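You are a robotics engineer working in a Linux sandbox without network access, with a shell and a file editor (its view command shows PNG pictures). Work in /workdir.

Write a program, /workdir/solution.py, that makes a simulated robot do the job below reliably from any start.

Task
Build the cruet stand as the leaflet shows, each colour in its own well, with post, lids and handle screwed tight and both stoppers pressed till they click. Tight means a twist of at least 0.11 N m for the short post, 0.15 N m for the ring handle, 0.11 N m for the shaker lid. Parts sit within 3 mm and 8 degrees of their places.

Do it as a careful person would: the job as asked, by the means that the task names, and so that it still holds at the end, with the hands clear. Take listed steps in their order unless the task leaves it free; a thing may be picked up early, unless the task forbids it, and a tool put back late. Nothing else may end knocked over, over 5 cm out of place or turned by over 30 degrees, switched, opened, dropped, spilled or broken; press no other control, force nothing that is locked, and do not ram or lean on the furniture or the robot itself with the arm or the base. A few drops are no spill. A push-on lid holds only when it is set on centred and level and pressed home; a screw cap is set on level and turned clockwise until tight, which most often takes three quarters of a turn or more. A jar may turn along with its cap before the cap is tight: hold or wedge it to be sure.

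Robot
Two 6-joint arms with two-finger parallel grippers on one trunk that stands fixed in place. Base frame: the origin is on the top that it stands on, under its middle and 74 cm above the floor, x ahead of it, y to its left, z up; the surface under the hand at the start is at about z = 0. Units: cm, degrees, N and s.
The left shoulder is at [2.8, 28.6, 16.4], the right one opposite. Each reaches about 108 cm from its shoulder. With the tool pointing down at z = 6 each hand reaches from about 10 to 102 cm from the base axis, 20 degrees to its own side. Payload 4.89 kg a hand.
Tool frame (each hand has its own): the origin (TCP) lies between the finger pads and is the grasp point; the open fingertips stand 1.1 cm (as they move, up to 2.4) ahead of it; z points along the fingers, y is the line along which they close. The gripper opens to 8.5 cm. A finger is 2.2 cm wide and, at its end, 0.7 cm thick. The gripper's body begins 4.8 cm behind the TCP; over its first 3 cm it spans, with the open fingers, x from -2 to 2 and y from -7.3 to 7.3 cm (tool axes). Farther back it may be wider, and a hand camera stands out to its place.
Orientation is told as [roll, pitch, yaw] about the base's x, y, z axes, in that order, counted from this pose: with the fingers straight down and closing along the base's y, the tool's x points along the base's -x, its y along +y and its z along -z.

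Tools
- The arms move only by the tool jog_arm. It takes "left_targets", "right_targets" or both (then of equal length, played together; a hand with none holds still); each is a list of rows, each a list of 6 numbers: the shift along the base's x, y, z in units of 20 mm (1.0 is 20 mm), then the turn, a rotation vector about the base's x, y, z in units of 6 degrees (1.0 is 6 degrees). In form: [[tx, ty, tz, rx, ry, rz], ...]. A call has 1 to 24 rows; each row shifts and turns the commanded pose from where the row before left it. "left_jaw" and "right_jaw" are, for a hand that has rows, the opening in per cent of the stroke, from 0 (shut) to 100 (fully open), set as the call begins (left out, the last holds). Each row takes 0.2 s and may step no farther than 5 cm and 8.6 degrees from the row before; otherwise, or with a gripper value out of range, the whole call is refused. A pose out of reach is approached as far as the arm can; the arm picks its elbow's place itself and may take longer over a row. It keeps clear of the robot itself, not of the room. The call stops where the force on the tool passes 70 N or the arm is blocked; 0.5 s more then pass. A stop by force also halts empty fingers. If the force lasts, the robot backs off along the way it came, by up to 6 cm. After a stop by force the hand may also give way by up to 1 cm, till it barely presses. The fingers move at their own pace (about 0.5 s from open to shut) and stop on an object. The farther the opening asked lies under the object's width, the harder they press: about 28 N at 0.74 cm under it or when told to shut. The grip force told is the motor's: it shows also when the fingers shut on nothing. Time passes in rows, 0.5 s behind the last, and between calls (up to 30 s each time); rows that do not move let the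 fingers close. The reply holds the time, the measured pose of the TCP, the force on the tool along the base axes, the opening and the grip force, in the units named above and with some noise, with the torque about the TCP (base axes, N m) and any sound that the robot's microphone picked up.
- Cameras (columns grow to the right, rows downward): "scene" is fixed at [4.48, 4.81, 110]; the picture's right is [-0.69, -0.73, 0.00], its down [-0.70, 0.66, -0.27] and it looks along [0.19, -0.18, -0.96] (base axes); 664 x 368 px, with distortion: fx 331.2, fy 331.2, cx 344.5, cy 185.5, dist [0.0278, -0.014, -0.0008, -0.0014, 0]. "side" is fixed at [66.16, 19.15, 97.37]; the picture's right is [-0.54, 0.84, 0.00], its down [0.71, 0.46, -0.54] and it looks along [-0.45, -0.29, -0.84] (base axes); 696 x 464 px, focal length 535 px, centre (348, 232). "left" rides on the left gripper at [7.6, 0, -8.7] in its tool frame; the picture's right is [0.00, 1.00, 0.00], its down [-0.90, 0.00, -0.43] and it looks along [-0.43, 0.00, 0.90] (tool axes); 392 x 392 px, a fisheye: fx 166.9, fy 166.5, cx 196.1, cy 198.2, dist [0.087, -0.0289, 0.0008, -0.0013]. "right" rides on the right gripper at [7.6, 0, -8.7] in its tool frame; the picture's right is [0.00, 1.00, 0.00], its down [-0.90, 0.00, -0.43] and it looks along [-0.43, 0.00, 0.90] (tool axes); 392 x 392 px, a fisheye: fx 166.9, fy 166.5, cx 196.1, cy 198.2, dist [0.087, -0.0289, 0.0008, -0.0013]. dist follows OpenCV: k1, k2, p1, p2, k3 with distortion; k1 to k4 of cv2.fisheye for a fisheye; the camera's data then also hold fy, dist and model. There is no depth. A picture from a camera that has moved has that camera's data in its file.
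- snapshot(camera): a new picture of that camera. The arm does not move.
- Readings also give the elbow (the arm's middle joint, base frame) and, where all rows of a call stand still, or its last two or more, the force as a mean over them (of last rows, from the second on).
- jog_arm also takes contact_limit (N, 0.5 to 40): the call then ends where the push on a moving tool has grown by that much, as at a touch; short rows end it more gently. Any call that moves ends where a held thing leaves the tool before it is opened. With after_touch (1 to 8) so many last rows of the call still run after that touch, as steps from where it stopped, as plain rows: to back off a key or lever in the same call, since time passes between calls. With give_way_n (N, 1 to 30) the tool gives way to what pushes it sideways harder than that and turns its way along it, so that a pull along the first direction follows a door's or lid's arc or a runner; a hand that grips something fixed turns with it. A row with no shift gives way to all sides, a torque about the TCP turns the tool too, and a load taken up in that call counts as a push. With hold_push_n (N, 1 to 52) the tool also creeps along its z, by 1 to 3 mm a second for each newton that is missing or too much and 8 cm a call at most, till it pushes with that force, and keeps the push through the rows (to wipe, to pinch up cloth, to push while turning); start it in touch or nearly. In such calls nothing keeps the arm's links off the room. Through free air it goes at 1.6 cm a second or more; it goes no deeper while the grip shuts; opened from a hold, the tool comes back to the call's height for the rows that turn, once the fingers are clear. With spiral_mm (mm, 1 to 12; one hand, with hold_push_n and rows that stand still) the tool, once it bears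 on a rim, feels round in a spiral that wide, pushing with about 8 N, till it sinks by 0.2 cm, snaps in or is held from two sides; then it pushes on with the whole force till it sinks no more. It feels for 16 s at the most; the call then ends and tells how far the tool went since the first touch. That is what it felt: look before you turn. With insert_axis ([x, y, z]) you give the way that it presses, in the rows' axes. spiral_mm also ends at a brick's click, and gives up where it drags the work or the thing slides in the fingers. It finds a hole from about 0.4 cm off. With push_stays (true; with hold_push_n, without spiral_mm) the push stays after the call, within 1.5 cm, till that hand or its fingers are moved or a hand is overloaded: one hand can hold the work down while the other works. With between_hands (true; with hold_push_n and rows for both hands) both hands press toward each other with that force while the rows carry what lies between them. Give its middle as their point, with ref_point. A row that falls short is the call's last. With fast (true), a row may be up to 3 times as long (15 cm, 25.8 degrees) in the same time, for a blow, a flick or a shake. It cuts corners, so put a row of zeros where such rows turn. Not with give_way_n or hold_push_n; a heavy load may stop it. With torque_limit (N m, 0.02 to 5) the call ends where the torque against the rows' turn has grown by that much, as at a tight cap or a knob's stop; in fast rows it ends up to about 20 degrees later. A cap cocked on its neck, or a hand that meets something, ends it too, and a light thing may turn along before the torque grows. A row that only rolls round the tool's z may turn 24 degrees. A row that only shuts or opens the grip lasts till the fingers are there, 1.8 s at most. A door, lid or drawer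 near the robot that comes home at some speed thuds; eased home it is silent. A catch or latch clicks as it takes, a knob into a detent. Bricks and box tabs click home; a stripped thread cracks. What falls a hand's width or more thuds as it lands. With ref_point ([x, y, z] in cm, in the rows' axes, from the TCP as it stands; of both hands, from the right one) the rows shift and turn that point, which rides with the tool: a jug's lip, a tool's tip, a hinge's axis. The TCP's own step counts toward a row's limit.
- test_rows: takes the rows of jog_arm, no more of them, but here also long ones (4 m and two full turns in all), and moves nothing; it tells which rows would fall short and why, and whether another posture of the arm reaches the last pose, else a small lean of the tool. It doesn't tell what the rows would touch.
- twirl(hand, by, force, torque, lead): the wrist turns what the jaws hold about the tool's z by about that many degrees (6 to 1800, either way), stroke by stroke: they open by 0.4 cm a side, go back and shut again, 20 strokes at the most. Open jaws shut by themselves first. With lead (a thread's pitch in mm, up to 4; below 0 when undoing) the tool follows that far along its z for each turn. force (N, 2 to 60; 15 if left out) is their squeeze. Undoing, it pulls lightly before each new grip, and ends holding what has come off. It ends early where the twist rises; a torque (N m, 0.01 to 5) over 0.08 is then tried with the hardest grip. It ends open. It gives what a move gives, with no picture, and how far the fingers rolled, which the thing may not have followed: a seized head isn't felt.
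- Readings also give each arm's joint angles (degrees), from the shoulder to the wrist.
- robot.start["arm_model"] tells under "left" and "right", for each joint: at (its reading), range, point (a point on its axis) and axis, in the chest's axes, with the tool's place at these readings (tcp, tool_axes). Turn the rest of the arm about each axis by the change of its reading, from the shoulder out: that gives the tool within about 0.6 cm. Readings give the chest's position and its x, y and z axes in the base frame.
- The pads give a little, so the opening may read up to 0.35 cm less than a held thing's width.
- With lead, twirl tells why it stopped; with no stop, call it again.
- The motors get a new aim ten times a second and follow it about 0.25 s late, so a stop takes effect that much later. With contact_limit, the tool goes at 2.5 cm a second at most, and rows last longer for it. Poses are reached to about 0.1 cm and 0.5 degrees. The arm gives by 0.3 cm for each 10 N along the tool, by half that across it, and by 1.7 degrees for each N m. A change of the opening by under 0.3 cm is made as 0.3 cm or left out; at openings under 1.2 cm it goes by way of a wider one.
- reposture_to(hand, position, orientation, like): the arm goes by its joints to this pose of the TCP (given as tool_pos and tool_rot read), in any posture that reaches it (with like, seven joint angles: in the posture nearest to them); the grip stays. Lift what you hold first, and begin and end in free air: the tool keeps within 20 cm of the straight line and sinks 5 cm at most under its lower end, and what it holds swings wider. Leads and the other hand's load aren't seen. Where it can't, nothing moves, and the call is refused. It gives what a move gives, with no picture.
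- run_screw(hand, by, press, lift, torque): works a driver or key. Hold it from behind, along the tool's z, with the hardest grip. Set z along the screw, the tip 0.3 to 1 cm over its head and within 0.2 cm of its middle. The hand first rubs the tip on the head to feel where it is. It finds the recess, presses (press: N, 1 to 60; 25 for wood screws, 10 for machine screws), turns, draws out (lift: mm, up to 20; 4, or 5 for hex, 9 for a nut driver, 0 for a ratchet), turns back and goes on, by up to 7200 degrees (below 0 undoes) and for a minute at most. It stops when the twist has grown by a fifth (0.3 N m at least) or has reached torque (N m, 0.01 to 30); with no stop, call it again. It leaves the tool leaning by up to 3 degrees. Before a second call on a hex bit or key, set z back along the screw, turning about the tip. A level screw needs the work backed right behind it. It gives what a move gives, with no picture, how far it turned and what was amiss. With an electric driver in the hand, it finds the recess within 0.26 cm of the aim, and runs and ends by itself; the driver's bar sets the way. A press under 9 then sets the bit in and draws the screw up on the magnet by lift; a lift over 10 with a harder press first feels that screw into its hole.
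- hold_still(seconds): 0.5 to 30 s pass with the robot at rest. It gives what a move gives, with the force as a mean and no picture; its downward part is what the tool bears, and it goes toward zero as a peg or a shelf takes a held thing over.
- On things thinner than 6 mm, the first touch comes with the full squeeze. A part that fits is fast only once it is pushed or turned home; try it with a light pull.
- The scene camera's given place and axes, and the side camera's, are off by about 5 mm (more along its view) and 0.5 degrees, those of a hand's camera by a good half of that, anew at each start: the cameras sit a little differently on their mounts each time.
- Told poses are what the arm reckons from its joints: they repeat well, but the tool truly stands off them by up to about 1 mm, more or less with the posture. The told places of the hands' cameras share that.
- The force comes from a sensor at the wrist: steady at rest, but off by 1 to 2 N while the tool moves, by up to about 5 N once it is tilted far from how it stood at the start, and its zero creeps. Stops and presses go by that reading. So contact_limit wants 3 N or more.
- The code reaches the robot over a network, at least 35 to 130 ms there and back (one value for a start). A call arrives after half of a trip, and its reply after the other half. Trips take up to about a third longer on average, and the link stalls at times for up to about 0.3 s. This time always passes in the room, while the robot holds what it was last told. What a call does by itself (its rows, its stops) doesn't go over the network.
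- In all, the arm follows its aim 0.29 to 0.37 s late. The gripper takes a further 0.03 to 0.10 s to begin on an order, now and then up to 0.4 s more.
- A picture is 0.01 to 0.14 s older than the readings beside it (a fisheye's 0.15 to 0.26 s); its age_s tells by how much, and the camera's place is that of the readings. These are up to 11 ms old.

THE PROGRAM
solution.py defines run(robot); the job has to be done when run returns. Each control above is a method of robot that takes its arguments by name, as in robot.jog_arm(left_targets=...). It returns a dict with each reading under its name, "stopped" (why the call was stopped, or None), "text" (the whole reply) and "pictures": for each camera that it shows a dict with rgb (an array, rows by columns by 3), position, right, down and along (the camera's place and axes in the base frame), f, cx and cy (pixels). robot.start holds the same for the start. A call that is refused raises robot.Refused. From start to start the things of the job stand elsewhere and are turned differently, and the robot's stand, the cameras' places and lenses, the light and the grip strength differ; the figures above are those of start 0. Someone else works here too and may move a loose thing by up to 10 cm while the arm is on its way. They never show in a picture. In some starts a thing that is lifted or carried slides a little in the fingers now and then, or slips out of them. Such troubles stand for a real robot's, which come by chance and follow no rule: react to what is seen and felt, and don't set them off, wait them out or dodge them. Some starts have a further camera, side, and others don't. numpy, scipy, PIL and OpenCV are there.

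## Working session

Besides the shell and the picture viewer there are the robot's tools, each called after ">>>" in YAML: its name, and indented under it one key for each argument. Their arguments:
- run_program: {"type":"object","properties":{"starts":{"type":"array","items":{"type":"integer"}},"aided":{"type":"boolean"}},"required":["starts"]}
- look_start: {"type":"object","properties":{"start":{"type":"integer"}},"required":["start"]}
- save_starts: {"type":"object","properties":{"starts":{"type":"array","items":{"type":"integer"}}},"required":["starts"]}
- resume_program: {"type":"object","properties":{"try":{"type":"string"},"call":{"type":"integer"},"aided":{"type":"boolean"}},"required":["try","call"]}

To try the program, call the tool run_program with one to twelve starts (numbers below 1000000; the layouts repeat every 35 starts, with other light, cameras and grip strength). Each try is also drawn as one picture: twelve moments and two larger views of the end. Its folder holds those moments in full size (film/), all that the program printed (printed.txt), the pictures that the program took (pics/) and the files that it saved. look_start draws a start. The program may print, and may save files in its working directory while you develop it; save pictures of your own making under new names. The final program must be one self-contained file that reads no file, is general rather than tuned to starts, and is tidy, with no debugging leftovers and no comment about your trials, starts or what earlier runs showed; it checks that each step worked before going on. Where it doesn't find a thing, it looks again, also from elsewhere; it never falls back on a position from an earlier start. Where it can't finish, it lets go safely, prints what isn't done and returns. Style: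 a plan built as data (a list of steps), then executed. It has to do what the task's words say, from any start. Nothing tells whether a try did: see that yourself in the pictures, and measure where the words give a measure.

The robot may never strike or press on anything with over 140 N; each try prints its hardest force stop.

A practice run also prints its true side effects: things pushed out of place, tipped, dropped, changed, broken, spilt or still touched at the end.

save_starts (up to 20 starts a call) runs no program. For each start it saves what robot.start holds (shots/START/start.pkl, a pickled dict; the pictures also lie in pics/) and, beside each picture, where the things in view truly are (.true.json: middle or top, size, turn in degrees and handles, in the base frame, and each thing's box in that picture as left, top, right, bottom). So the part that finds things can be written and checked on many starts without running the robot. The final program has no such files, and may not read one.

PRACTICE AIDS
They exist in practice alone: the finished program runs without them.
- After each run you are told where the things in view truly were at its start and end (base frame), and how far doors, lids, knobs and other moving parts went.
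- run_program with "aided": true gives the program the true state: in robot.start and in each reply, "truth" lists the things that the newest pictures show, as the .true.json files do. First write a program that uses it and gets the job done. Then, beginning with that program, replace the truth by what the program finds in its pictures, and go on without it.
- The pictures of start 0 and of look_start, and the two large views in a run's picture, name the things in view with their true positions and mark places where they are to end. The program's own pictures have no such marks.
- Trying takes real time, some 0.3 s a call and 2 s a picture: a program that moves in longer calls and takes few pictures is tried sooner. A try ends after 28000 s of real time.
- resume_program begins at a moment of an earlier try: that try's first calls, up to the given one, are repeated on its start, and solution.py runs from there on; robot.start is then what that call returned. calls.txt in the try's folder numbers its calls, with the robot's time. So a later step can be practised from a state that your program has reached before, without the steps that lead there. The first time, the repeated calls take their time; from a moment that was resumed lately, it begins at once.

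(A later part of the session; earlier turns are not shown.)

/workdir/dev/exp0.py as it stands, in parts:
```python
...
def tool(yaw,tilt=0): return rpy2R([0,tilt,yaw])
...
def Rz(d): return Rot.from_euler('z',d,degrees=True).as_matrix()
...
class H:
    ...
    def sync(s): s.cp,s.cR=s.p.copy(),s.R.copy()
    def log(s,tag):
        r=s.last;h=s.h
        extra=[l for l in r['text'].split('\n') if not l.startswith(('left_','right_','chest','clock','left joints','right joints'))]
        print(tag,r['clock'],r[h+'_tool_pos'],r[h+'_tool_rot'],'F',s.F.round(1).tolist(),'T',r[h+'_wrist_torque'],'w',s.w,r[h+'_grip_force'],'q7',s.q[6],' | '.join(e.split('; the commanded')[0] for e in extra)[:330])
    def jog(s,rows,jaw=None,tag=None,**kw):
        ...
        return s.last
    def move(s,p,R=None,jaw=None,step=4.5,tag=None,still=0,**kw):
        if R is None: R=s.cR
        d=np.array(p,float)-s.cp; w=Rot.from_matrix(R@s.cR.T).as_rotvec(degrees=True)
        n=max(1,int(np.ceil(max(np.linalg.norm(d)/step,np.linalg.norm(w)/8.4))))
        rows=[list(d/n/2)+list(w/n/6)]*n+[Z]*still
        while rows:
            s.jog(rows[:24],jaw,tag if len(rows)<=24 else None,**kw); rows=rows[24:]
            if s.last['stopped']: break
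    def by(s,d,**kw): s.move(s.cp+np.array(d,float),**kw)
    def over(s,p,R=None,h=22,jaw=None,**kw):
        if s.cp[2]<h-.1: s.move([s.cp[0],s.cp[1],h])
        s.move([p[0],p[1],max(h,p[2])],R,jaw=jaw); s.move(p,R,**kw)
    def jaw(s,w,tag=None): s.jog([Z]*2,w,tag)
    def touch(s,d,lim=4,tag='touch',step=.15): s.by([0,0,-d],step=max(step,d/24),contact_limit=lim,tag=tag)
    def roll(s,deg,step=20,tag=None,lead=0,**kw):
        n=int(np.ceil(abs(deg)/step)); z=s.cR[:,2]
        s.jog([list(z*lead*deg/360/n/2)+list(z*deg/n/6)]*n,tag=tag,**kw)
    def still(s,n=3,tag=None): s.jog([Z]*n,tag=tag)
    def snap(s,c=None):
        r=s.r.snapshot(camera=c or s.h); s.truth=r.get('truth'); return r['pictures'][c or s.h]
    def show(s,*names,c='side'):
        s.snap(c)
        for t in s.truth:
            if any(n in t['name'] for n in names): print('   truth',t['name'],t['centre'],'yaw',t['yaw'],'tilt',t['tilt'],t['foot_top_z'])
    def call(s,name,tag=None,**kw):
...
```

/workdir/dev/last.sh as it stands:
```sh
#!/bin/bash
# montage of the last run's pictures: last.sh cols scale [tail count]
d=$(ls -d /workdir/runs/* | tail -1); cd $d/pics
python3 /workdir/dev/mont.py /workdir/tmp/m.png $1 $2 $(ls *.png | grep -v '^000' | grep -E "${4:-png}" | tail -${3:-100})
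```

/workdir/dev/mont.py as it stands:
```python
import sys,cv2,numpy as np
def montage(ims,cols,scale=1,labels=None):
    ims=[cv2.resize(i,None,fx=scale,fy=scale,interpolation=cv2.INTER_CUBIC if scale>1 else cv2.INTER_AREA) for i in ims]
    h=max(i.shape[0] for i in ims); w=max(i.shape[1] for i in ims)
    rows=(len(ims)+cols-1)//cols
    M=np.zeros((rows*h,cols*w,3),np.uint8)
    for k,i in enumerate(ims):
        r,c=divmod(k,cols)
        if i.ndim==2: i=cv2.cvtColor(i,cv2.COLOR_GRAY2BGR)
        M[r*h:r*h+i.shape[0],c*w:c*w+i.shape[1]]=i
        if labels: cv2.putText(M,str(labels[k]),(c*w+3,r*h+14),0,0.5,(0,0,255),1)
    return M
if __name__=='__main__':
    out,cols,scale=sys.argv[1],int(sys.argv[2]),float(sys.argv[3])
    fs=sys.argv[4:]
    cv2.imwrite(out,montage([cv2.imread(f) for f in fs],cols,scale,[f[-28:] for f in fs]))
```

>>> resume_program:
  try: "006_start0"
  call: 40
  aided: true

```text
start 0: the program ran to its end; ended at 113 s after 33 calls; force stops 0; side effects: cruet post is still touched; picture: runs/007_start0/film.png
truly, at the start (base frame, cm): cruet stand foot middle [32.1, -7.8, 1.6], turned -88.0 degrees; guard plate middle [33.3, -38.1, 0.9], turned 91.0 degrees; oil cruet middle [26.3, -52.3, 5.9], turned -41.0 degrees; vinegar cruet middle [18.0, 11.3, 5.9], turned -11.0 degrees; salt shaker middle [43.6, -21.8, 3.5], turned 21.0 degrees; pepper shaker middle [49.0, 5.9, 3.5], turned -46.0 degrees; toothpick cup middle [11.5, -24.4, 3.1], turned -57.0 degrees; short post middle [19.1, -9.9, 0.9], turned -156.0 degrees; ring handle middle [34.3, 7.9, 0.6], turned 60.0 degrees; shaker lid middle [42.2, -6.1, 0.9], turned 79.0 degrees; shaker lid middle [42.7, 1.4, 0.9], turned -152.0 degrees; cruet stopper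 middle [47.8, -6.2, 1.3], turned -176.0 degrees; cruet stopper middle [18.7, 2.6, 1.3], turned 33.0 degrees; leaflet middle [64.4, -3.1, 13.3], turned -87.0 degrees; parts block middle [43.0, 18.5, 1.2], turned -90.0 degrees
truly, at the end (base frame, cm): cruet stand foot middle [31.9, -7.6, 1.6], turned -91.0 degrees; guard plate middle [33.3, -38.1, 0.9], turned 91.0 degrees; oil cruet middle [26.3, -52.3, 5.9], turned -41.0 degrees; vinegar cruet middle [18.0, 11.3, 5.9], turned -11.0 degrees; salt shaker middle [43.6, -21.8, 3.5], turned 21.0 degrees; pepper shaker middle [49.0, 5.9, 3.5], turned -46.0 degrees; toothpick cup middle [11.5, -24.4, 3.1], turned -57.0 degrees; short post middle [31.9, -7.6, 5.0], turned -44.0 degrees; ring handle middle [34.3, 7.9, 0.6], turned 60.0 degrees; shaker lid middle [42.2, -6.1, 0.9], turned 79.0 degrees; shaker lid middle [42.7, 1.4, 0.9], turned -152.0 degrees; cruet stopper middle [47.8, -6.2, 1.3], turned -176.0 degrees; cruet stopper middle [18.7, 2.6, 1.3], turned 33.0 degrees; parts block middle [43.0, 18.5, 1.2], turned -90.0 degrees; leaflet middle [64.4, -3.1, 13.3], turned -87.0 degrees
a 65.5 [42.02, -13.94, 18.02] [0.0, -45.1, 20.0] F [-3.1, 0.3, -1.8] T [0.04, -0.45, -0.06] w 1.8 27.3 q7 1.0 
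b 67.1 [38.96, -16.0, 17.98] [-0.1, -45.4, 60.1] F [-2.8, 0.2, -3.0] T [0.23, -0.42, -0.16] w 1.8 27.9 q7 -57.2 
c 68.5 [36.01, -17.98, 18.03] [-0.3, -44.9, 90.1] F [-2.3, 1.2, -2.0] T [0.03, -0.28, -0.15] w 1.8 27.6 q7 -107.7 
d 70.3 [31.95, -20.98, 5.92] [0.0, -45.2, 140.2] F [-0.8, 2.2, -0.6] T [-0.22, -0.13, 0.15] w 1.8 27.4 q7 -153.9 
   truth short post [30.7, -20.0, 5.6] yaw -37.0 tilt 0 [2.9, 8.3]
touch 74.1 [32.01, -20.99, 3.08] [0.0, -45.2, 140.1] F [-0.1, 2.1, 0.1] T [-0.19, -0.1, 0.16] w 1.8 27.6 q7 -153.8 stopped in row 16 (right hand): the force on the tool changed by as much as was asked
   truth short post [30.8, -20.0, 2.7] yaw -37.0 tilt 0 [0.0, 5.4]
   truth short post [30.8, -19.9, 2.7] yaw -37.0 tilt 0 [0.0, 5.4]
shut 83.1 [30.76, -19.94, 2.88] [0.0, -0.1, 89.9] F [-0.8, 0.3, 0.2] T [-0.04, -0.15, 0.02] w 1.8 28.1 q7 -72.2 
shut 87.2 [30.75, -19.94, 2.85] [-0.2, -0.1, -0.3] F [-0.6, 0.6, -0.2] T [-0.12, -0.09, 0.02] w 1.8 27.6 q7 18.3 
   truth short post [30.8, -19.9, 8.7] yaw -37.0 tilt 0 [6.0, 11.4]
hover 92.1 [32.03, -7.9, 6.81] [-0.2, -0.1, -0.3] F [-0.7, 0.1, -1.1] T [-0.01, -0.12, 0.03] w 1.8 28.2 q7 34.9 
touch 95.3 [32.05, -7.87, 5.16] [-0.2, -0.1, -0.3] F [-0.4, -0.1, -0.1] T [0.01, -0.07, 0.06] w 1.8 27.7 q7 34.9 stopped in row 13 (right hand): the force on the tool changed by as much as was asked
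   truth cruet stand foot [32.1, -7.8, 1.6] yaw -88.0 tilt 0 [0.0, 3.2]
   truth short post [32.1, -7.8, 5.0] yaw -37.0 tilt 0 [2.3, 7.7]
spiral 112.6 [31.98, -7.58, 4.91] [0.1, 0.0, -0.8] F [-0.8, -0.3, 6.8] T [-0.02, -0.11, 0.02] w 1.76 28.1 q7 35.5 the right tool went since the first touch: [-0.09, 0.27, -0.27]
   truth cruet stand foot [31.9, -7.6, 1.6] yaw -91.0 tilt 0 [0.0, 3.2]
   truth short post [31.9, -7.6, 5.0] yaw -44.0 tilt 0 [2.3, 7.7]
```

```bash
cd /workdir; dev/last.sh 4 1 100 'left|right'
```

```text
(no output)
```

View /workdir/tmp/m.png

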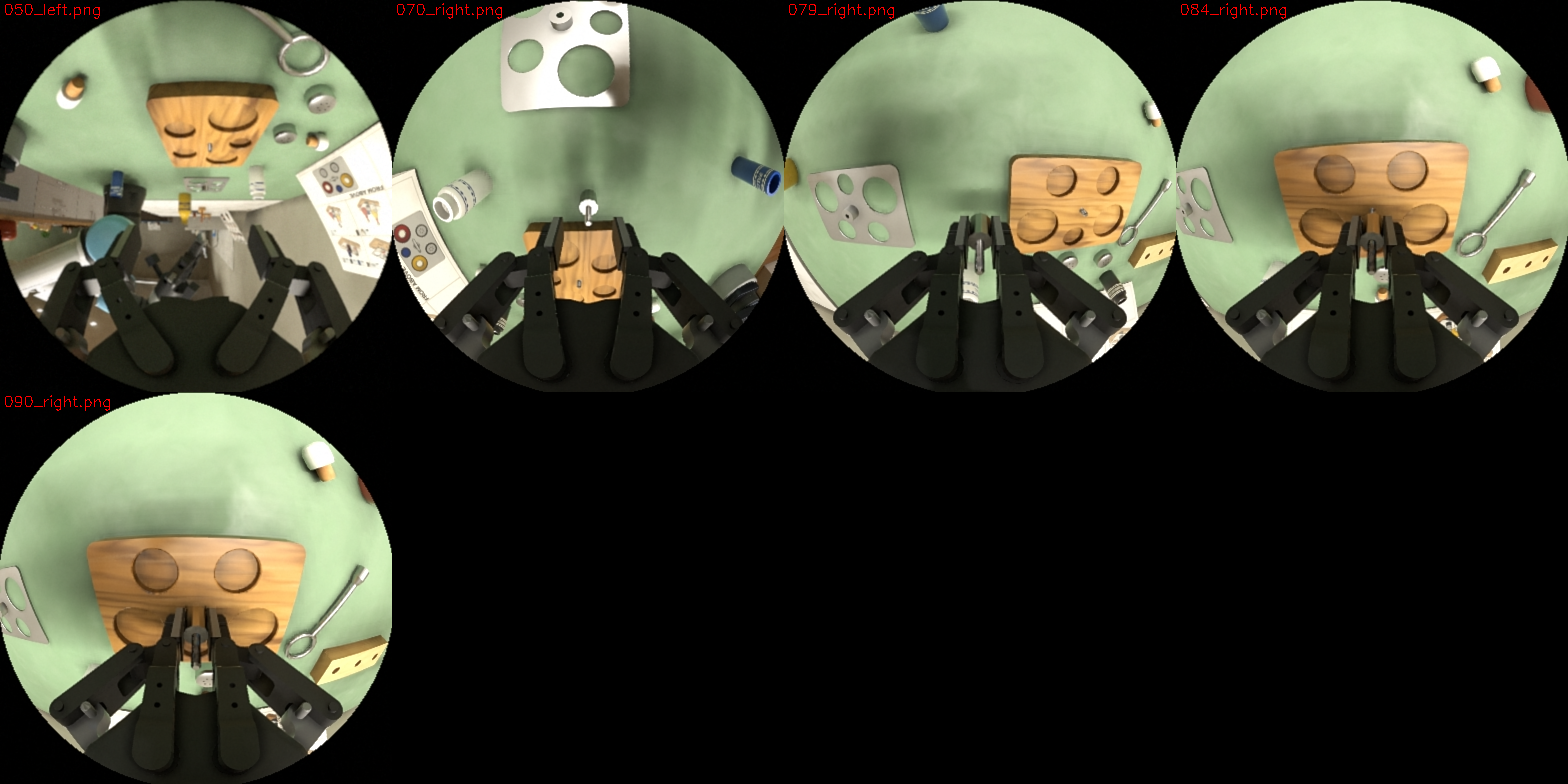

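```bash
cd /workdir; tail -8 runs/007_start0/calls.txt; cat dev/exp0.py > solution.py; cat >> solution.py <<'E'
def run(robot):
    L=H(robot,'left'); R=H(robot,'right')
    h=R
    h.still(tag='start')
    h.jaw(3); h.show('post','foot'); h.roll(-190,tag='back'); h.show('post','foot')
    for k in range(5):
        h.jaw(0)
        for i in range(5):
            h.roll(60,step=15,tag='roll',hold_push_n=5,torque_limit=.15)
            h.show('post','foot')
            if h.last['stopped']: return
        h.jaw(3); h.roll(-300,step=23)
E
```

```text
66 90.7 s jog_arm
67 92.1 s jog_arm
68 92.1 s snapshot
69 95.3 s jog_arm
70 95.3 s snapshot
71 112.6 s jog_arm
72 112.6 s snapshot
73 112.7 s snapshot
```

>>> resume_program:
  try: "007_start0"
  call: 70
  aided: true

```text
start 0: the program ran to its end; ended at 146 s after 49 calls; force stops 0; side effects: cruet post is still touched; picture: runs/008_start0/film.png
truly, at the start (base frame, cm): cruet stand foot middle [32.1, -7.8, 1.6], turned -88.0 degrees; guard plate middle [33.3, -38.1, 0.9], turned 91.0 degrees; oil cruet middle [26.3, -52.3, 5.9], turned -41.0 degrees; vinegar cruet middle [18.0, 11.3, 5.9], turned -11.0 degrees; salt shaker middle [43.6, -21.8, 3.5], turned 21.0 degrees; pepper shaker middle [49.0, 5.9, 3.5], turned -46.0 degrees; toothpick cup middle [11.5, -24.4, 3.1], turned -57.0 degrees; short post middle [19.1, -9.9, 0.9], turned -156.0 degrees; ring handle middle [34.3, 7.9, 0.6], turned 60.0 degrees; shaker lid middle [42.2, -6.1, 0.9], turned 79.0 degrees; shaker lid middle [42.7, 1.4, 0.9], turned -152.0 degrees; cruet stopper middle [47.8, -6.2, 1.3], turned -176.0 degrees; cruet stopper middle [18.7, 2.6, 1.3], turned 33.0 degrees; leaflet middle [64.4, -3.1, 13.3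], turned -87.0 degrees; parts block middle [43.0, 18.5, 1.2], turned -90.0 degrees
truly, at the end (base frame, cm): cruet stand foot middle [32.1, -7.8, 1.6], turned -88.0 degrees; guard plate middle [33.3, -38.1, 0.9], turned 91.0 degrees; oil cruet middle [26.3, -52.3, 5.9], turned -41.0 degrees; vinegar cruet middle [18.0, 11.3, 5.9], turned -11.0 degrees; salt shaker middle [43.6, -21.8, 3.5], turned 21.0 degrees; pepper shaker middle [49.0, 5.9, 3.5], turned -46.0 degrees; toothpick cup middle [11.5, -24.4, 3.1], turned -57.0 degrees; short post middle [32.1, -7.8, 4.7], turned 46.0 degrees; ring handle middle [34.3, 7.9, 0.6], turned 60.0 degrees; shaker lid middle [42.2, -6.1, 0.9], turned 79.0 degrees; shaker lid middle [42.7, 1.4, 0.9], turned -152.0 degrees; cruet stopper middle [47.8, -6.2, 1.3], turned -176.0 degrees; cruet stopper middle [18.7, 2.6, 1.3], turned 33.0 degrees; parts block middle [43.0, 18.5, 1.2], turned -90.0 degrees; leaflet middle [64.4, -3.1, 13.3], turned -87.0 degrees
, 0.04] w 1.76 28.4 q7 24.1 
   truth cruet stand foot [32.1, -7.8, 1.6] yaw -88.0 tilt 0 [0.0, 3.2]
   truth short post [32.1, -7.8, 4.9] yaw -157.0 tilt 0 [2.2, 7.6]
roll 121.4 [32.12, -7.88, 4.8] [-0.4, 0.8, -50.1] F [-0.1, -3.6, 5.3] T [0.04, -0.21, 0.03] w 1.76 28.1 q7 84.0 
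   truth cruet stand foot [32.1, -7.8, 1.6] yaw -88.0 tilt 0 [0.0, 3.2]
   truth short post [32.1, -7.8, 4.9] yaw 143.0 tilt 0 [2.2, 7.6]
roll 122.9 [32.07, -7.9, 4.8] [-0.5, 0.4, -110.2] F [-2.3, 0.4, 3.0] T [-0.01, -0.32, 0.04] w 1.76 27.8 q7 144.2 
   truth cruet stand foot [32.1, -7.8, 1.6] yaw -88.0 tilt 0 [0.0, 3.2]
   truth short post [32.1, -7.8, 4.8] yaw 83.0 tilt 0 [2.1, 7.5]
roll 130.2 [32.07, -7.92, 4.61] [-0.6, -0.8, 129.9] F [-1.9, -1.7, 5.5] T [-0.07, -0.05, 0.02] w 1.76 28.0 q7 -96.0 
   truth cruet stand foot [32.1, -7.8, 1.6] yaw -88.0 tilt 0 [0.0, 3.2]
   truth short post [32.1, -7.8, 4.8] yaw 24.0 tilt 0 [2.1, 7.5]
roll 131.6 [32.04, -7.92, 4.58] [0.0, -1.0, 70.1] F [-4.2, -4.1, 5.4] T [-0.13, -0.1, 0.05] w 1.76 27.6 q7 -36.1 
   truth cruet stand foot [32.1, -7.8, 1.6] yaw -88.0 tilt 0 [0.0, 3.2]
   truth short post [32.1, -7.8, 4.8] yaw -36.0 tilt 0 [2.1, 7.5]
roll 133.2 [32.05, -7.87, 4.56] [0.9, -0.8, 9.5] F [-2.2, -1.3, 4.4] T [-0.25, -0.22, 0.04] w 1.76 27.9 q7 24.6 
   truth cruet stand foot [32.1, -7.8, 1.6] yaw -88.0 tilt 0 [0.0, 3.2]
   truth short post [32.1, -7.8, 4.8] yaw -96.0 tilt 0 [2.1, 7.5]
roll 134.7 [32.07, -7.83, 4.56] [1.1, 0.5, -50.2] F [-1.6, -0.8, 5.4] T [-0.41, 0.09, 0.03] w 1.76 27.6 q7 84.3 
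   truth cruet stand foot [32.1, -7.8, 1.6] yaw -88.0 tilt 0 [0.0, 3.2]
   truth short post [32.1, -7.8, 4.8] yaw -157.0 tilt 0 [2.1, 7.5]
roll 136.1 [32.09, -7.82, 4.54] [0.4, 1.2, -110.2] F [-1.7, -2.6, 5.2] T [-0.1, -0.08, 0.05] w 1.76 27.8 q7 144.5 
   truth cruet stand foot [32.1, -7.8, 1.6] yaw -88.0 tilt 0 [0.0, 3.2]
   truth short post [32.1, -7.8, 4.8] yaw 143.0 tilt 0 [2.1, 7.5]
roll 144.2 [32.07, -7.86, 4.39] [-0.8, 0.2, 129.8] F [-1.6, -1.2, 6.4] T [-0.13, 0.03, 0.03] w 1.76 28.5 q7 -95.3 
   truth cruet stand foot [32.1, -7.8, 1.6] yaw -88.0 tilt 0 [0.0, 3.2]
   truth short post [32.1, -7.8, 4.7] yaw 83.0 tilt 0 [2.0, 7.4]
roll 145.6 [32.05, -7.88, 4.39] [-0.6, -0.1, 91.9] F [0.5, 0.0, 0.5] T [0.07, -0.03, 0.02] w 1.76 27.5 q7 -57.4 stopped in row 4 (right hand): the torque grew by the amount asked
   truth cruet stand foot [32.1, -7.8, 1.6] yaw -88.0 tilt 0 [0.0, 3.2]
   truth short post [32.1, -7.8, 4.7] yaw 46.0 tilt 0 [2.0, 7.4]
```

```bash
cd /workdir; d=$(ls -d runs/* | tail -1); head -n 26 $d/printed.txt | cut -c1-260
```

```text
start 96.6 [32.06, -7.86, 5.16] [-0.2, -0.1, -0.3] F [-0.5, -0.1, -0.3] T [-0.01, -0.09, 0.06] w 1.8 27.6 q7 34.9 
   truth cruet stand foot [32.1, -7.8, 1.6] yaw -88.0 tilt 0 [0.0, 3.2]
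   truth short post [32.1, -7.8, 5.0] yaw -37.0 tilt 0 [2.3, 7.7]
back 100.7 [32.09, -7.84, 5.14] [0.5, 0.1, -170.1] F [-0.3, 0.2, -0.4] T [-0.02, -0.05, 0.02] w 3.0 0.2 q7 -155.1 
   truth cruet stand foot [32.1, -7.8, 1.6] yaw -88.0 tilt 0 [0.0, 3.2]
   truth short post [32.1, -7.8, 5.0] yaw -37.0 tilt 0 [2.3, 7.7]
roll 103.3 [32.09, -7.88, 5.12] [0.5, 0.2, 130.0] F [-2.1, -1.5, 5.5] T [-0.07, -0.06, 0.04] w 1.76 27.7 q7 -95.4 
   truth cruet stand foot [32.1, -7.8, 1.6] yaw -88.0 tilt 0 [0.0, 3.2]
   truth short post [32.1, -7.8, 5.0] yaw -97.0 tilt 0 [2.3, 7.7]
roll 104.8 [32.05, -7.86, 5.11] [-0.1, 0.7, 69.9] F [-1.9, -0.9, 5.4] T [0.03, 0.06, 0.02] w 1.76 27.5 q7 -35.1 
   truth cruet stand foot [32.1, -7.8, 1.6] yaw -88.0 tilt 0 [0.0, 3.2]
   truth short post [32.1, -7.8, 5.0] yaw -157.0 tilt 0 [2.3, 7.7]
roll 106.3 [32.03, -7.84, 5.09] [-0.5, 0.5, 9.9] F [-3.0, 1.1, 2.3] T [0.16, 0.11, 0.04] w 1.76 28.6 q7 24.8 
   truth cruet stand foot [32.1, -7.8, 1.6] yaw -88.0 tilt 0 [0.0, 3.2]
   truth short post [32.1, -7.8, 5.0] yaw 143.0 tilt 0 [2.3, 7.7]
roll 107.8 [32.05, -7.8, 5.08] [-0.7, -0.3, -50.2] F [-3.6, 1.4, 6.0] T [0.1, 0.05, 0.02] w 1.76 27.5 q7 85.0 
   truth cruet stand foot [32.1, -7.8, 1.6] yaw -88.0 tilt 0 [0.0, 3.2]
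   truth short post [32.1, -7.8, 4.9] yaw 83.0 tilt 0 [2.2, 7.6]
roll 109.3 [32.1, -7.8, 5.06] [-0.3, -0.8, -110.5] F [1.1, 1.1, 4.5] T [0.1, -0.1, 0.02] w 1.76 28.0 q7 145.1 
   truth cruet stand foot [32.1, -7.8, 1.6] yaw -88.0 tilt 0 [0.0, 3.2]
   truth short post [32.1, -7.8, 4.9] yaw 23.0 tilt 0 [2.2, 7.6]
roll 117.0 [32.06, -7.8, 4.87] [0.6, -0.2, 130.1] F [-1.8, -1.5, 5.1] T [0.08, 0.01, 0.02] w 1.76 28.1 q7 -95.6 
   truth cruet stand foot [32.1, -7.8, 1.6] yaw -88.0 tilt 0 [0.0, 3.2]
   truth short post [32.1, -7.8, 4.9] yaw -37.0 tilt 0 [2.2, 7.6]
roll 118.5 [32.1, -7.8, 4.85] [0.6, 0.3, 70.0] F [0.9, 1.0, 4.2] T [-0.02, -0.01, 0.03] w 1.76 27.6 q7 -35.7 
   truth cruet stand foot [32.1, -7.8, 1.6] yaw -88.0 tilt 0 [0.0, 3.2]
```

```bash
cd /workdir; tail -7 runs/008_start0/calls.txt; cat dev/exp0.py > solution.py; cat >> solution.py <<'E'
def run(robot):
    L=H(robot,'left'); R=H(robot,'right')
    h=R
    def rd(tag):
        h.snap('side'); t={x['name']:x for x in h.truth}
        extra=[l for l in h.last['text'].split('\n') if not l.startswith(('left','right','chest','clock'))]
        print(tag,h.last['right_tool_rot'][2],'Fz',round(h.F[2],1),'Tz',h.T[2],'foot',t['cruet stand foot']['yaw'],'post',t['short post']['yaw'],extra)
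    h.still(); rd('start')
    for i in range(22):
        h.jog([[0,0,0,0,0,-.5],Z]); rd('a')
    for i in range(10):
        h.jog([[0,0,0,0,0,-.5],Z],hold_push_n=25); rd('p')
E
```

```text
113 138.0 s jog_arm
114 141.5 s jog_arm
115 142.8 s jog_arm
116 144.2 s jog_arm
117 144.2 s snapshot
118 145.6 s jog_arm
119 145.6 s snapshot
```

>>> resume_program:
  try: "008_start0"
  call: 117
  aided: true

```text
start 0: the program ran to its end; ended at 180 s after 66 calls; force stops 0; side effects: cruet foot is still touched; cruet post is still touched; picture: runs/009_start0/film.png
truly, at the start (base frame, cm): cruet stand foot middle [32.1, -7.8, 1.6], turned -88.0 degrees; guard plate middle [33.3, -38.1, 0.9], turned 91.0 degrees; oil cruet middle [26.3, -52.3, 5.9], turned -41.0 degrees; vinegar cruet middle [18.0, 11.3, 5.9], turned -11.0 degrees; salt shaker middle [43.6, -21.8, 3.5], turned 21.0 degrees; pepper shaker middle [49.0, 5.9, 3.5], turned -46.0 degrees; toothpick cup middle [11.5, -24.4, 3.1], turned -57.0 degrees; short post middle [19.1, -9.9, 0.9], turned -156.0 degrees; ring handle middle [34.3, 7.9, 0.6], turned 60.0 degrees; shaker lid middle [42.2, -6.1, 0.9], turned 79.0 degrees; shaker lid middle [42.7, 1.4, 0.9], turned -152.0 degrees; cruet stopper middle [47.8, -6.2, 1.3], turned -176.0 degrees; cruet stopper middle [18.7, 2.6, 1.3], turned 33.0 degrees; leaflet middle [64.4, -3.1, 13.3], turned -87.0 degrees; parts block middle [43.0, 18.5, 1.2], turned -90.0 degrees
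truly, at the end (base frame, cm): cruet stand foot middle [32.1, -7.8, 1.6], turned -88.0 degrees; guard plate middle [33.3, -38.1, 0.9], turned 91.0 degrees; oil cruet middle [26.3, -52.3, 5.9], turned -41.0 degrees; vinegar cruet middle [18.0, 11.3, 5.9], turned -11.0 degrees; salt shaker middle [43.6, -21.8, 3.5], turned 21.0 degrees; pepper shaker middle [49.0, 5.9, 3.5], turned -46.0 degrees; toothpick cup middle [11.5, -24.4, 3.1], turned -57.0 degrees; short post middle [32.1, -7.8, 4.7], turned -12.0 degrees; ring handle middle [34.3, 7.9, 0.6], turned 60.0 degrees; shaker lid middle [42.2, -6.1, 0.9], turned 79.0 degrees; shaker lid middle [42.7, 1.4, 0.9], turned -152.0 degrees; cruet stopper middle [47.8, -6.2, 1.3], turned -176.0 degrees; cruet stopper middle [18.7, 2.6, 1.3], turned 33.0 degrees; parts block middle [43.0, 18.5, 1.2], turned -90.0 degrees; leaflet middle [64.4, -3.1, 13.3], turned -87.0 degrees
start 129.8 Fz 5.4 Tz 0.03 foot -88.0 post 83.0 []
a 126.7 Fz 5.2 Tz 0.03 foot -88.0 post 80.0 []
a 123.6 Fz 4.9 Tz 0.04 foot -88.0 post 77.0 []
a 120.6 Fz 7.5 Tz 0.04 foot -88.0 post 74.0 []
a 117.7 Fz 6.1 Tz 0.04 foot -88.0 post 71.0 []
a 114.7 Fz 4.9 Tz 0.05 foot -88.0 post 68.0 []
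a 111.7 Fz 6.7 Tz 0.04 foot -88.0 post 65.0 []
a 108.7 Fz 5.6 Tz 0.08 foot -88.0 post 62.0 []
a 105.7 Fz 6.0 Tz 0.08 foot -88.0 post 59.0 []
a 102.5 Fz 6.2 Tz 0.09 foot -88.0 post 56.0 []
a 99.8 Fz 6.2 Tz 0.12 foot -88.0 post 53.0 []
a 96.9 Fz 6.4 Tz 0.14 foot -88.0 post 50.0 []
a 93.6 Fz 5.3 Tz 0.09 foot -88.0 post 47.0 []
a 90.6 Fz 6.2 Tz 0.08 foot -88.0 post 44.0 []
a 87.7 Fz 6.7 Tz 0.09 foot -88.0 post 41.0 []
a 84.9 Fz 6.8 Tz 0.16 foot -88.0 post 38.0 []
a 81.8 Fz 5.5 Tz 0.15 foot -88.0 post 35.0 []
a 78.8 Fz 6.3 Tz 0.11 foot -88.0 post 32.0 []
a 75.7 Fz 5.1 Tz 0.13 foot -88.0 post 29.0 []
a 72.9 Fz 6.4 Tz 0.16 foot -88.0 post 26.0 []
a 69.7 Fz 5.9 Tz 0.12 foot -88.0 post 23.0 []
a 66.5 Fz 5.8 Tz 0.1 foot -88.0 post 20.0 []
a 63.7 Fz 6.5 Tz 0.12 foot -88.0 post 17.0 []
p 60.9 Fz 22.6 Tz 0.15 foot -88.0 post 14.0 []
p 57.6 Fz 25.8 Tz 0.18 foot -88.0 post 11.0 []
p 55.0 Fz 25.6 Tz 0.18 foot -88.0 post 9.0 []
p 52.0 Fz 25.3 Tz 0.18 foot -88.0 post 6.0 []
p 48.7 Fz 25.0 Tz 0.16 foot -88.0 post 2.0 []
p 45.8 Fz 25.5 Tz 0.2 foot -88.0 post 0.0 []
p 43.1 Fz 25.6 Tz 0.24 foot -88.0 post -3.0 []
p 39.7 Fz 24.9 Tz 0.24 foot -88.0 post -7.0 []
p 37.1 Fz 25.5 Tz 0.23 foot -88.0 post -9.0 []
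p 34.1 Fz 25.4 Tz 0.26 foot -88.0 post -12.0 []
```

```bash
cd /workdir; tail -1 runs/009_start0/calls.txt; cat dev/exp0.py > solution.py; cat >> solution.py <<'E'
def run(robot):
    L=H(robot,'left'); R=H(robot,'right')
    h=R
    def rd(tag):
        h.snap('side'); t={x['name']:x for x in h.truth}
        extra=[l for l in h.last['text'].split('\n') if not l.startswith(('left','right','chest','clock'))]
        print(tag,h.last['right_tool_rot'][2],h.p[2],'Fz',round(h.F[2],1),'Tz',h.T[2],'foot',t['cruet stand foot']['yaw'],'post',t['short post']['yaw'],t['short post']['centre'][2],extra)
    h.jaw(3); h.by([0,0,1.2]); h.roll(-120); h.jaw(0)
    h.still(); rd('start')
    for i in range(24):
        h.jog([[0,0,0,0,0,-5/6]]*2,hold_push_n=15); rd('p')
E
```

```text
183 179.8 s snapshot
```

>>> resume_program:
  try: "009_start0"
  call: 183
  aided: true

```text
start 0: the program ran to its end; ended at 213 s after 54 calls; force stops 0; side effects: cruet foot is still touched; cruet post is still touched; picture: runs/010_start0/film.png
truly, at the start (base frame, cm): cruet stand foot middle [32.1, -7.8, 1.6], turned -88.0 degrees; guard plate middle [33.3, -38.1, 0.9], turned 91.0 degrees; oil cruet middle [26.3, -52.3, 5.9], turned -41.0 degrees; vinegar cruet middle [18.0, 11.3, 5.9], turned -11.0 degrees; salt shaker middle [43.6, -21.8, 3.5], turned 21.0 degrees; pepper shaker middle [49.0, 5.9, 3.5], turned -46.0 degrees; toothpick cup middle [11.5, -24.4, 3.1], turned -57.0 degrees; short post middle [19.1, -9.9, 0.9], turned -156.0 degrees; ring handle middle [34.3, 7.9, 0.6], turned 60.0 degrees; shaker lid middle [42.2, -6.1, 0.9], turned 79.0 degrees; shaker lid middle [42.7, 1.4, 0.9], turned -152.0 degrees; cruet stopper middle [47.8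, -6.2, 1.3], turned -176.0 degrees; cruet stopper middle [18.7, 2.6, 1.3], turned 33.0 degrees; leaflet middle [64.4, -3.1, 13.3], turned -87.0 degrees; parts block middle [43.0, 18.5, 1.2], turned -90.0 degrees
truly, at the end (base frame, cm): cruet stand foot middle [32.1, -7.8, 1.6], turned -88.0 degrees; guard plate middle [33.3, -38.1, 0.9], turned 91.0 degrees; oil cruet middle [26.3, -52.3, 5.9], turned -41.0 degrees; vinegar cruet middle [18.0, 11.3, 5.9], turned -11.0 degrees; salt shaker middle [43.6, -21.8, 3.5], turned 21.0 degrees; pepper shaker middle [49.0, 5.9, 3.5], turned -46.0 degrees; toothpick cup middle [11.5, -24.4, 3.1], turned -57.0 degrees; short post middle [32.1, -7.8, 4.7], turned -37.0 degrees; ring handle middle [34.3, 7.9, 0.6], turned 60.0 degrees; shaker lid middle [42.2, -6.1, 0.9], turned 79.0 degrees; shaker lid middle [42.7, 1.4, 0.9], turned -152.0 degrees; cruet stopper middle [47.8, -6.2, 1.3], turned -176.0 degrees; cruet stopper middle [18.7, 2.6, 1.3], turned 33.0 degrees; parts block middle [43.0, 18.5, 1.2], turned -90.0 degrees; leaflet middle [64.4, -3.1, 13.3], turned -87.0 degrees
start 153.7 4.72 Fz -0.0 Tz 0.01 foot -88.0 post -12.0 4.7 []
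p 144.2 4.7 Fz 18.9 Tz 0.13 foot -88.0 post -21.0 4.7 []
p 134.2 4.7 Fz 13.0 Tz 0.2 foot -88.0 post -30.0 4.7 []
p 124.1 4.67 Fz 14.0 Tz 0.23 foot -88.0 post -37.0 4.7 []
p 114.2 4.53 Fz 11.5 Tz 0.15 foot -88.0 post -37.0 4.7 []
p 104.1 4.39 Fz 13.5 Tz 0.2 foot -88.0 post -37.0 4.7 []
p 94.6 4.4 Fz 14.1 Tz 0.37 foot -88.0 post -37.0 4.7 []
p 84.4 4.36 Fz 14.5 Tz 0.21 foot -88.0 post -37.0 4.7 []
p 74.2 4.36 Fz 13.0 Tz 0.12 foot -88.0 post -37.0 4.7 []
p 64.2 4.4 Fz 12.3 Tz 0.23 foot -88.0 post -37.0 4.7 []
p 54.3 4.4 Fz 16.1 Tz 0.21 foot -88.0 post -37.0 4.7 []
p 43.9 4.4 Fz 14.6 Tz 0.09 foot -88.0 post -37.0 4.7 []
p 34.4 4.41 Fz 12.9 Tz 0.32 foot -88.0 post -37.0 4.7 []
p 24.3 4.38 Fz 13.5 Tz 0.22 foot -88.0 post -37.0 4.7 []
p 14.1 4.39 Fz 14.7 Tz 0.18 foot -88.0 post -37.0 4.7 []
p 4.2 4.37 Fz 17.2 Tz 0.27 foot -88.0 post -37.0 4.7 []
p -5.8 4.39 Fz 17.2 Tz 0.22 foot -88.0 post -37.0 4.7 []
p -15.9 4.39 Fz 14.9 Tz 0.11 foot -88.0 post -37.0 4.7 []
p -25.7 4.39 Fz 14.9 Tz 0.26 foot -88.0 post -37.0 4.7 []
p -35.6 4.39 Fz 15.1 Tz 0.22 foot -88.0 post -37.0 4.7 []
p -45.9 4.36 Fz 15.6 Tz 0.22 foot -88.0 post -37.0 4.7 []
p -55.4 4.38 Fz 13.3 Tz 0.37 foot -88.0 post -37.0 4.7 []
p -65.9 4.39 Fz 12.8 Tz 0.26 foot -88.0 post -37.0 4.7 []
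p -75.9 4.37 Fz 15.3 Tz 0.22 foot -88.0 post -37.0 4.7 []
p -85.5 4.39 Fz 15.1 Tz 0.34 foot -88.0 post -37.0 4.7 []
```

```bash
cd /workdir; tail -1 runs/010_start0/calls.txt; cat >> dev/exp0.py <<'E'
def get(h,name,k=0,c='scene'):
    for cam in (c,'side','left','right'):
        h.snap(cam); L=[t for t in h.truth if name in t['name']]
        if len(L)>k: return L[k]
def well(h,x,y):
    f=get(h,'foot'); return np.array([*f['centre'][:2],0])+Rz(f['yaw'])@np.array([x,y,0])
def pick(h,name,z,w,yaw,k=0,H=22,double=True):
    t=get(h,name,k); c=t['centre']
    h.over([c[0],c[1],max(z+6,t['foot_top_z'][1]+4)],tool(yaw+(90 if double else 0)),h=H,jaw=w+1.6)
    t=get(h,name,k); c=t['centre']; h.move([c[0],c[1],h.cp[2]]); h.move([c[0],c[1],z]); h.jaw(0)
    if double: h.jaw(w+1.2); h.roll(90); h.jaw(0)
    h.still(2,tag='grip '+name); h.move([c[0],c[1],H]); return t
E
cat dev/exp0.py > solution.py; cat >> solution.py <<'E'
def run(robot):
    L=H(robot,'left'); R=H(robot,'right')
    h=R
    h.jaw(3.5); h.by([0,0,16]); h.move(h.cp,tool(0))
    t=pick(h,'plate',2.9,2.2,0,double=False,H=20); h.still(); h.snap()
    f=get(h,'foot'); t=get(h,'plate'); print(t,h.p)
    dy=(f['yaw']-t['yaw']+180)%360-180; print(dy)
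    h.move([38,-22,20],tool(60)); h.move([32.1,-7.8,20],tool(120)); h.move([32.1,-7.8,11.5],tool(dy%360),still=3,tag='hov'); h.snap(); h.show('plate')
    h.touch(5); h.show('plate','foot'); h.jaw(3.5); h.by([0,0,12]); h.still(); h.snap(); h.show('plate','foot'); h.move(h.cp,tool(90))
    for name,xy,z,w in (('cup',(0,4.0),6.2,2.8),('salt',(-3.15,-3.5),6.8,3.4)):
        pick(h,name,z,w,0 if name=='salt' else 45)
        p=well(h,*xy); h.over([p[0],p[1],z+6],tool(2),still=3,tag='hov'); h.snap(); h.show(name)
        h.touch(6,step=.25); h.show(name,'plate','foot'); h.jaw(w+1); h.by([0,0,10]); h.show(name,'plate','foot')
    h.still(); h.snap()
E
```

```text
237 212.5 s snapshot
```

>>> resume_program:
  try: "010_start0"
  call: 237
  aided: true

```text
start 0: the program ran to its end; ended at 301 s after 77 calls; force stops 0; side effects: none; picture: runs/011_start0/film.png
truly, at the start (base frame, cm): cruet stand foot middle [32.1, -7.8, 1.6], turned -88.0 degrees; guard plate middle [33.3, -38.1, 0.9], turned 91.0 degrees; oil cruet middle [26.3, -52.3, 5.9], turned -41.0 degrees; vinegar cruet middle [18.0, 11.3, 5.9], turned -11.0 degrees; salt shaker middle [43.6, -21.8, 3.5], turned 21.0 degrees; pepper shaker middle [49.0, 5.9, 3.5], turned -46.0 degrees; toothpick cup middle [11.5, -24.4, 3.1], turned -57.0 degrees; short post middle [19.1, -9.9, 0.9], turned -156.0 degrees; ring handle middle [34.3, 7.9, 0.6], turned 60.0 degrees; shaker lid middle [42.2, -6.1, 0.9], turned 79.0 degrees; shaker lid middle [42.7, 1.4, 0.9], turned -152.0 degrees; cruet stopper middle [47.8, -6.2, 1.3], turned -176.0 degrees; cruet stopper middle [18.7, 2.6, 1.3], turned 33.0 degrees; leaflet middle [64.4, -3.1, 13.3], turned -87.0 degrees; parts block middle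 [43.0, 18.5, 1.2], turned -90.0 degrees
truly, at the end (base frame, cm): cruet stand foot middle [32.1, -7.8, 1.6], turned -88.0 degrees; guard plate middle [32.1, -7.8, 5.5], turned -88.0 degrees; oil cruet middle [26.3, -52.3, 5.9], turned -41.0 degrees; vinegar cruet middle [18.0, 11.3, 5.9], turned -11.0 degrees; salt shaker middle [43.6, -21.8, 3.5], turned 21.0 degrees; pepper shaker middle [49.0, 5.9, 3.5], turned -46.0 degrees; toothpick cup middle [11.5, -24.4, 3.1], turned -57.0 degrees; short post middle [32.1, -7.8, 4.7], turned -37.0 degrees; ring handle middle [34.3, 7.9, 0.6], turned 60.0 degrees; shaker lid middle [42.2, -6.1, 0.9], turned 79.0 degrees; shaker lid middle [42.7, 1.4, 0.9], turned -152.0 degrees; cruet stopper middle [47.8, -6.2, 1.3], turned -176.0 degrees; cruet stopper middle [18.7, 2.6, 1.3], turned 33.0 degrees; parts block middle [43.0, 18.5, 1.2], turned -90.0 degrees; leaflet middle [64.4, -3.1, 13.3], turned -87.0 degrees
ame': 'guard plate', 'centre': [33.3, -38.1, 17.7], 'size': [17.6, 12.4, 1.8], 'yaw': 90.0, 'tilt': 0, 'foot_top_z': [16.8, 18.6], 'handles': [[33.3, -38.1, 17.9]]} [ 33.28 -38.1   19.45]
-178.0
hov 236.2 [32.11, -7.81, 11.02] [-0.6, 0.1, -178.9] F [0.5, 0.2, -1.6] T [-0.01, 0.04, 0.02] w 2.0 27.8 q7 -146.9 
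   truth guard plate [32.1, -7.8, 9.3] yaw -88.0 tilt 0 [8.3, 10.2]
touch 240.8 [32.08, -7.85, 7.29] [-0.6, 0.1, -178.9] F [0.0, 0.1, -0.2] T [-0.01, -0.05, 0.05] w 2.0 28.3 q7 -146.9 stopped in row 20 (right hand): the force on the tool changed by as much as was asked
   truth cruet stand foot [32.1, -7.8, 1.6] yaw -88.0 tilt 0 [0.0, 3.2]
   truth guard plate [32.1, -7.8, 5.5] yaw -88.0 tilt 0 [4.5, 6.5]
   truth cruet stand foot [32.1, -7.8, 1.6] yaw -88.0 tilt 0 [0.0, 3.2]
   truth guard plate [32.1, -7.8, 5.5] yaw -88.0 tilt 0 [4.6, 6.4]
grip cup 259.6 [11.54, -24.43, 18.7] [0.3, 0.0, 45.1] F [-0.2, 0.2, -0.6] T [-0.05, -0.04, 0.03] w 0.0 22.6 q7 -19.7 
hov 264.9 [36.08, -7.72, 24.69] [0.2, -0.1, 2.3] F [0.1, 0.8, -0.7] T [-0.1, -0.05, 0.02] w 0.0 22.7 q7 29.2 
   truth toothpick cup [11.5, -24.4, 3.1] yaw -57.0 tilt 0 [0.0, 6.2]
touch 270.4 [36.1, -7.7, 18.72] [0.2, -0.1, 2.3] F [-0.8, 0.4, -0.3] T [-0.06, -0.13, 0.02] w 0.0 22.4 q7 29.2 
   truth cruet stand foot [32.1, -7.8, 1.6] yaw -88.0 tilt 0 [0.0, 3.2]
   truth guard plate [32.1, -7.8, 5.5] yaw -88.0 tilt 0 [4.6, 6.4]
   truth toothpick cup [11.5, -24.4, 3.1] yaw -57.0 tilt 0 [0.0, 6.2]
   truth cruet stand foot [32.1, -7.8, 1.6] yaw -88.0 tilt 0 [0.0, 3.2]
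   truth guard plate [32.1, -7.8, 5.5] yaw -88.0 tilt 0 [4.6, 6.4]
   truth toothpick cup [11.5, -24.4, 3.1] yaw -57.0 tilt 0 [0.0, 6.2]
grip salt 286.8 [43.55, -21.88, 19.28] [0.2, -0.3, 0.1] F [0.0, -0.4, -0.6] T [0.04, 0.01, 0.02] w 0.0 22.3 q7 9.6 
hov 291.9 [28.39, -4.88, 25.29] [0.6, -0.1, 2.1] F [0.2, 0.8, -0.8] T [-0.11, 0.02, 0.02] w 0.0 23.1 q7 38.6 
   truth salt shaker [43.6, -21.8, 3.5] yaw 21.0 tilt 0 [0.0, 7.0]
touch 297.4 [28.4, -4.84, 19.27] [0.5, -0.1, 2.1] F [0.2, 0.6, -0.4] T [-0.1, 0.0, 0.02] w 0.0 22.0 q7 38.6 
   truth cruet stand foot [32.1, -7.8, 1.6] yaw -88.0 tilt 0 [0.0, 3.2]
   truth guard plate [32.1, -7.8, 5.5] yaw -88.0 tilt 0 [4.6, 6.4]
   truth salt shaker [43.6, -21.8, 3.5] yaw 21.0 tilt 0 [0.0, 7.0]
   truth cruet stand foot [32.1, -7.8, 1.6] yaw -88.0 tilt 0 [0.0, 3.2]
   truth guard plate [32.1, -7.8, 5.5] yaw -88.0 tilt 0 [4.6, 6.4]
   truth salt shaker [43.6, -21.8, 3.5] yaw 21.0 tilt 0 [0.0, 7.0]
```

```bash
cd /workdir; d=$(ls -d runs/* | tail -1); head -n 8 $d/printed.txt | cut -c1-260; tail -1 $d/calls.txt; dev/last.sh 4 1 7 'right'
```

```text
grip plate 226.2 [33.28, -38.08, 2.66] [-0.2, 0.0, -0.5] F [-2.7, 0.3, 10.6] T [-0.04, 0.01, 0.18] w 2.0 28.0 q7 -20.2 
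{'name': 'guard plate', 'centre': [33.3, -38.1, 17.7], 'size': [17.6, 12.4, 1.8], 'yaw': 90.0, 'tilt': 0, 'foot_top_z': [16.8, 18.6], 'handles': [[33.3, -38.1, 17.9]]} [ 33.28 -38.1   19.45]
-178.0
hov 236.2 [32.11, -7.81, 11.02] [-0.6, 0.1, -178.9] F [0.5, 0.2, -1.6] T [-0.01, 0.04, 0.02] w 2.0 27.8 q7 -146.9 
   truth guard plate [32.1, -7.8, 9.3] yaw -88.0 tilt 0 [8.3, 10.2]
touch 240.8 [32.08, -7.85, 7.29] [-0.6, 0.1, -178.9] F [0.0, 0.1, -0.2] T [-0.01, -0.05, 0.05] w 2.0 28.3 q7 -146.9 stopped in row 20 (right hand): the force on the tool changed by as much as was asked
   truth cruet stand foot [32.1, -7.8, 1.6] yaw -88.0 tilt 0 [0.0, 3.2]
   truth guard plate [32.1, -7.8, 5.5] yaw -88.0 tilt 0 [4.5, 6.5]
314 301.2 s snapshot
```

View /workdir/tmp/m.png

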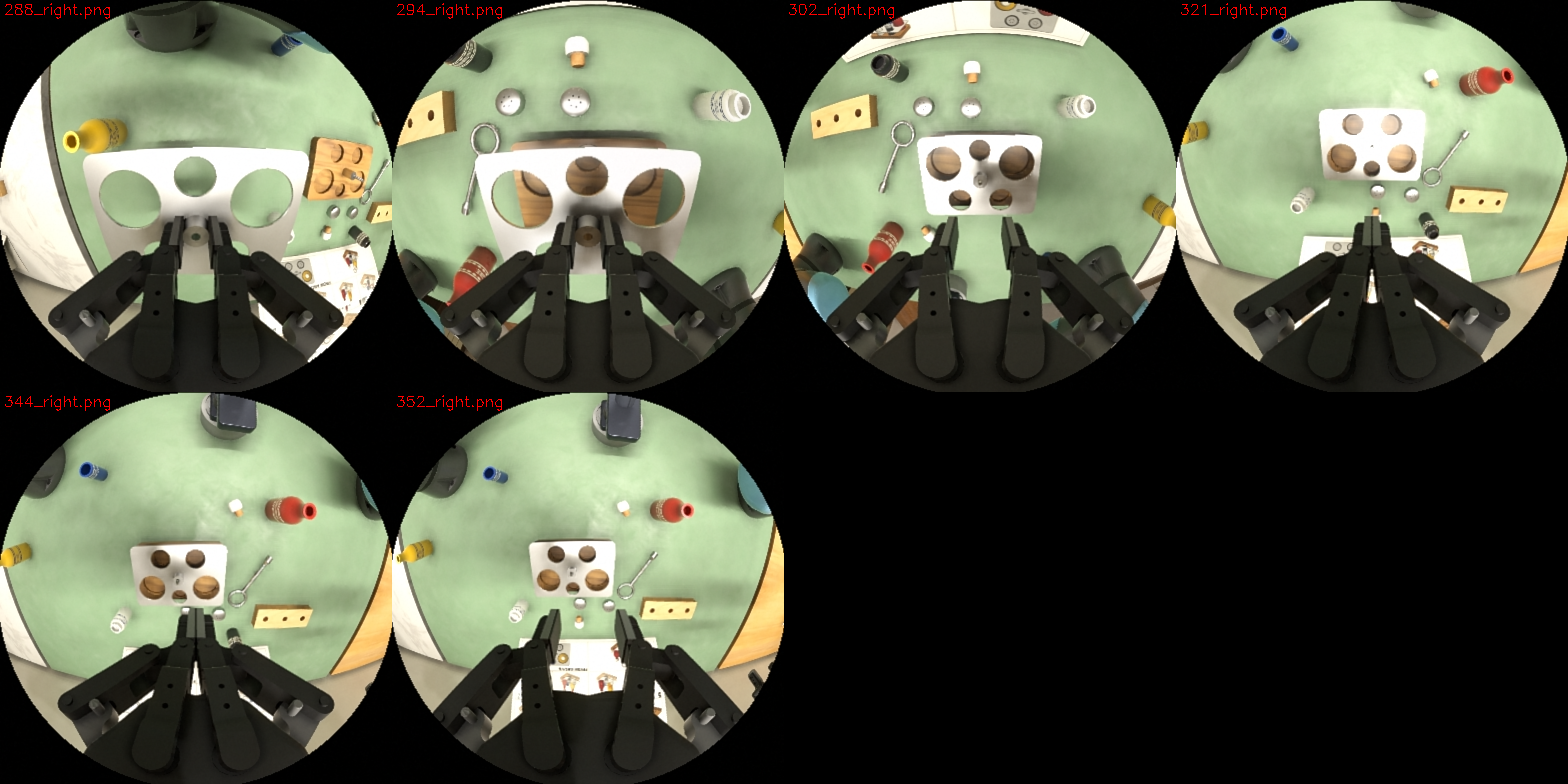

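```bash
cd /workdir; sed -n 20,40p runs/011_start0/calls.txt | tr '\n' ';'; python3 - <<'E'
s=open('dev/exp0.py').read()
s=s.replace("""            if s.last['stopped']: break
""","""            if s.last['stopped']: return
        e=np.linalg.norm(s.p-p); a=np.degrees(Rot.from_matrix(R@s.R.T).magnitude())
        if (e>.22 or a>1.3) and not kw:
            s.sync()
            if again: s.move(p,R,tag=tag,still=still,again=False)
            else: s.log('SHORT %s'%np.round(p,1))
""").replace("tag=None,still=0,**kw):","tag=None,still=0,again=True,**kw):")
s=s.replace("s.snap(c)\n        for","s.snap(c)\n        for").replace("print('   truth',t['name'],t['centre'],'yaw',t['yaw'],'tilt',t['tilt'],t['foot_top_z'])","print('   ',t['name'][-8:],t['centre'],t['yaw'],t['tilt'],t['foot_top_z'])")
s=s.replace("print(tag,r['clock'],r[h+'_tool_pos']","print(tag,r[h+'_tool_pos']")
open('dev/exp0.py','w').write(s)
E
cat dev/exp0.py > solution.py; cat >> solution.py <<'E'
def run(robot):
    L=H(robot,'left'); R=H(robot,'right')
    h=R
    for name,xy,z,w in (('cup',(0,4.0),6.2,2.8),('salt',(-3.15,-3.5),6.8,3.4),('pepper',(3.15,-3.5),6.8,3.4)):
        pick(h,name,z,w,{'salt':0,'cup':110,'pepper':0}[name],double=name=='salt',H=20)
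        p=well(h,*xy); h.over([p[0],p[1],z+6],tool(2),still=3,tag='hov',h=20); h.snap(); h.show(name)
        h.touch(6,step=.25); h.show(name,'plate'); h.jaw(w+1); h.by([0,0,10]); h.show(name)
    h.still(); h.snap()
E
```

```text
20 34.7 s jog_arm;21 34.7 s snapshot;22 39.5 s jog_arm;23 40.3 s jog_arm;24 41.5 s jog_arm;25 42.7 s jog_arm;26 42.8 s snapshot;27 42.8 s snapshot;28 44.2 s jog_arm;29 46.0 s jog_arm;30 48.0 s jog_arm;31 49.9 s jog_arm;32 51.1 s jog_arm;33 51.1 s snapshot;34 51.1 s snapshot;35 55.6 s jog_arm;36 56.8 s jog_arm;37 56.8 s snapshot;38 58.3 s jog_arm;39 59.5 s jog_arm;40 59.5 s snapshot;
```

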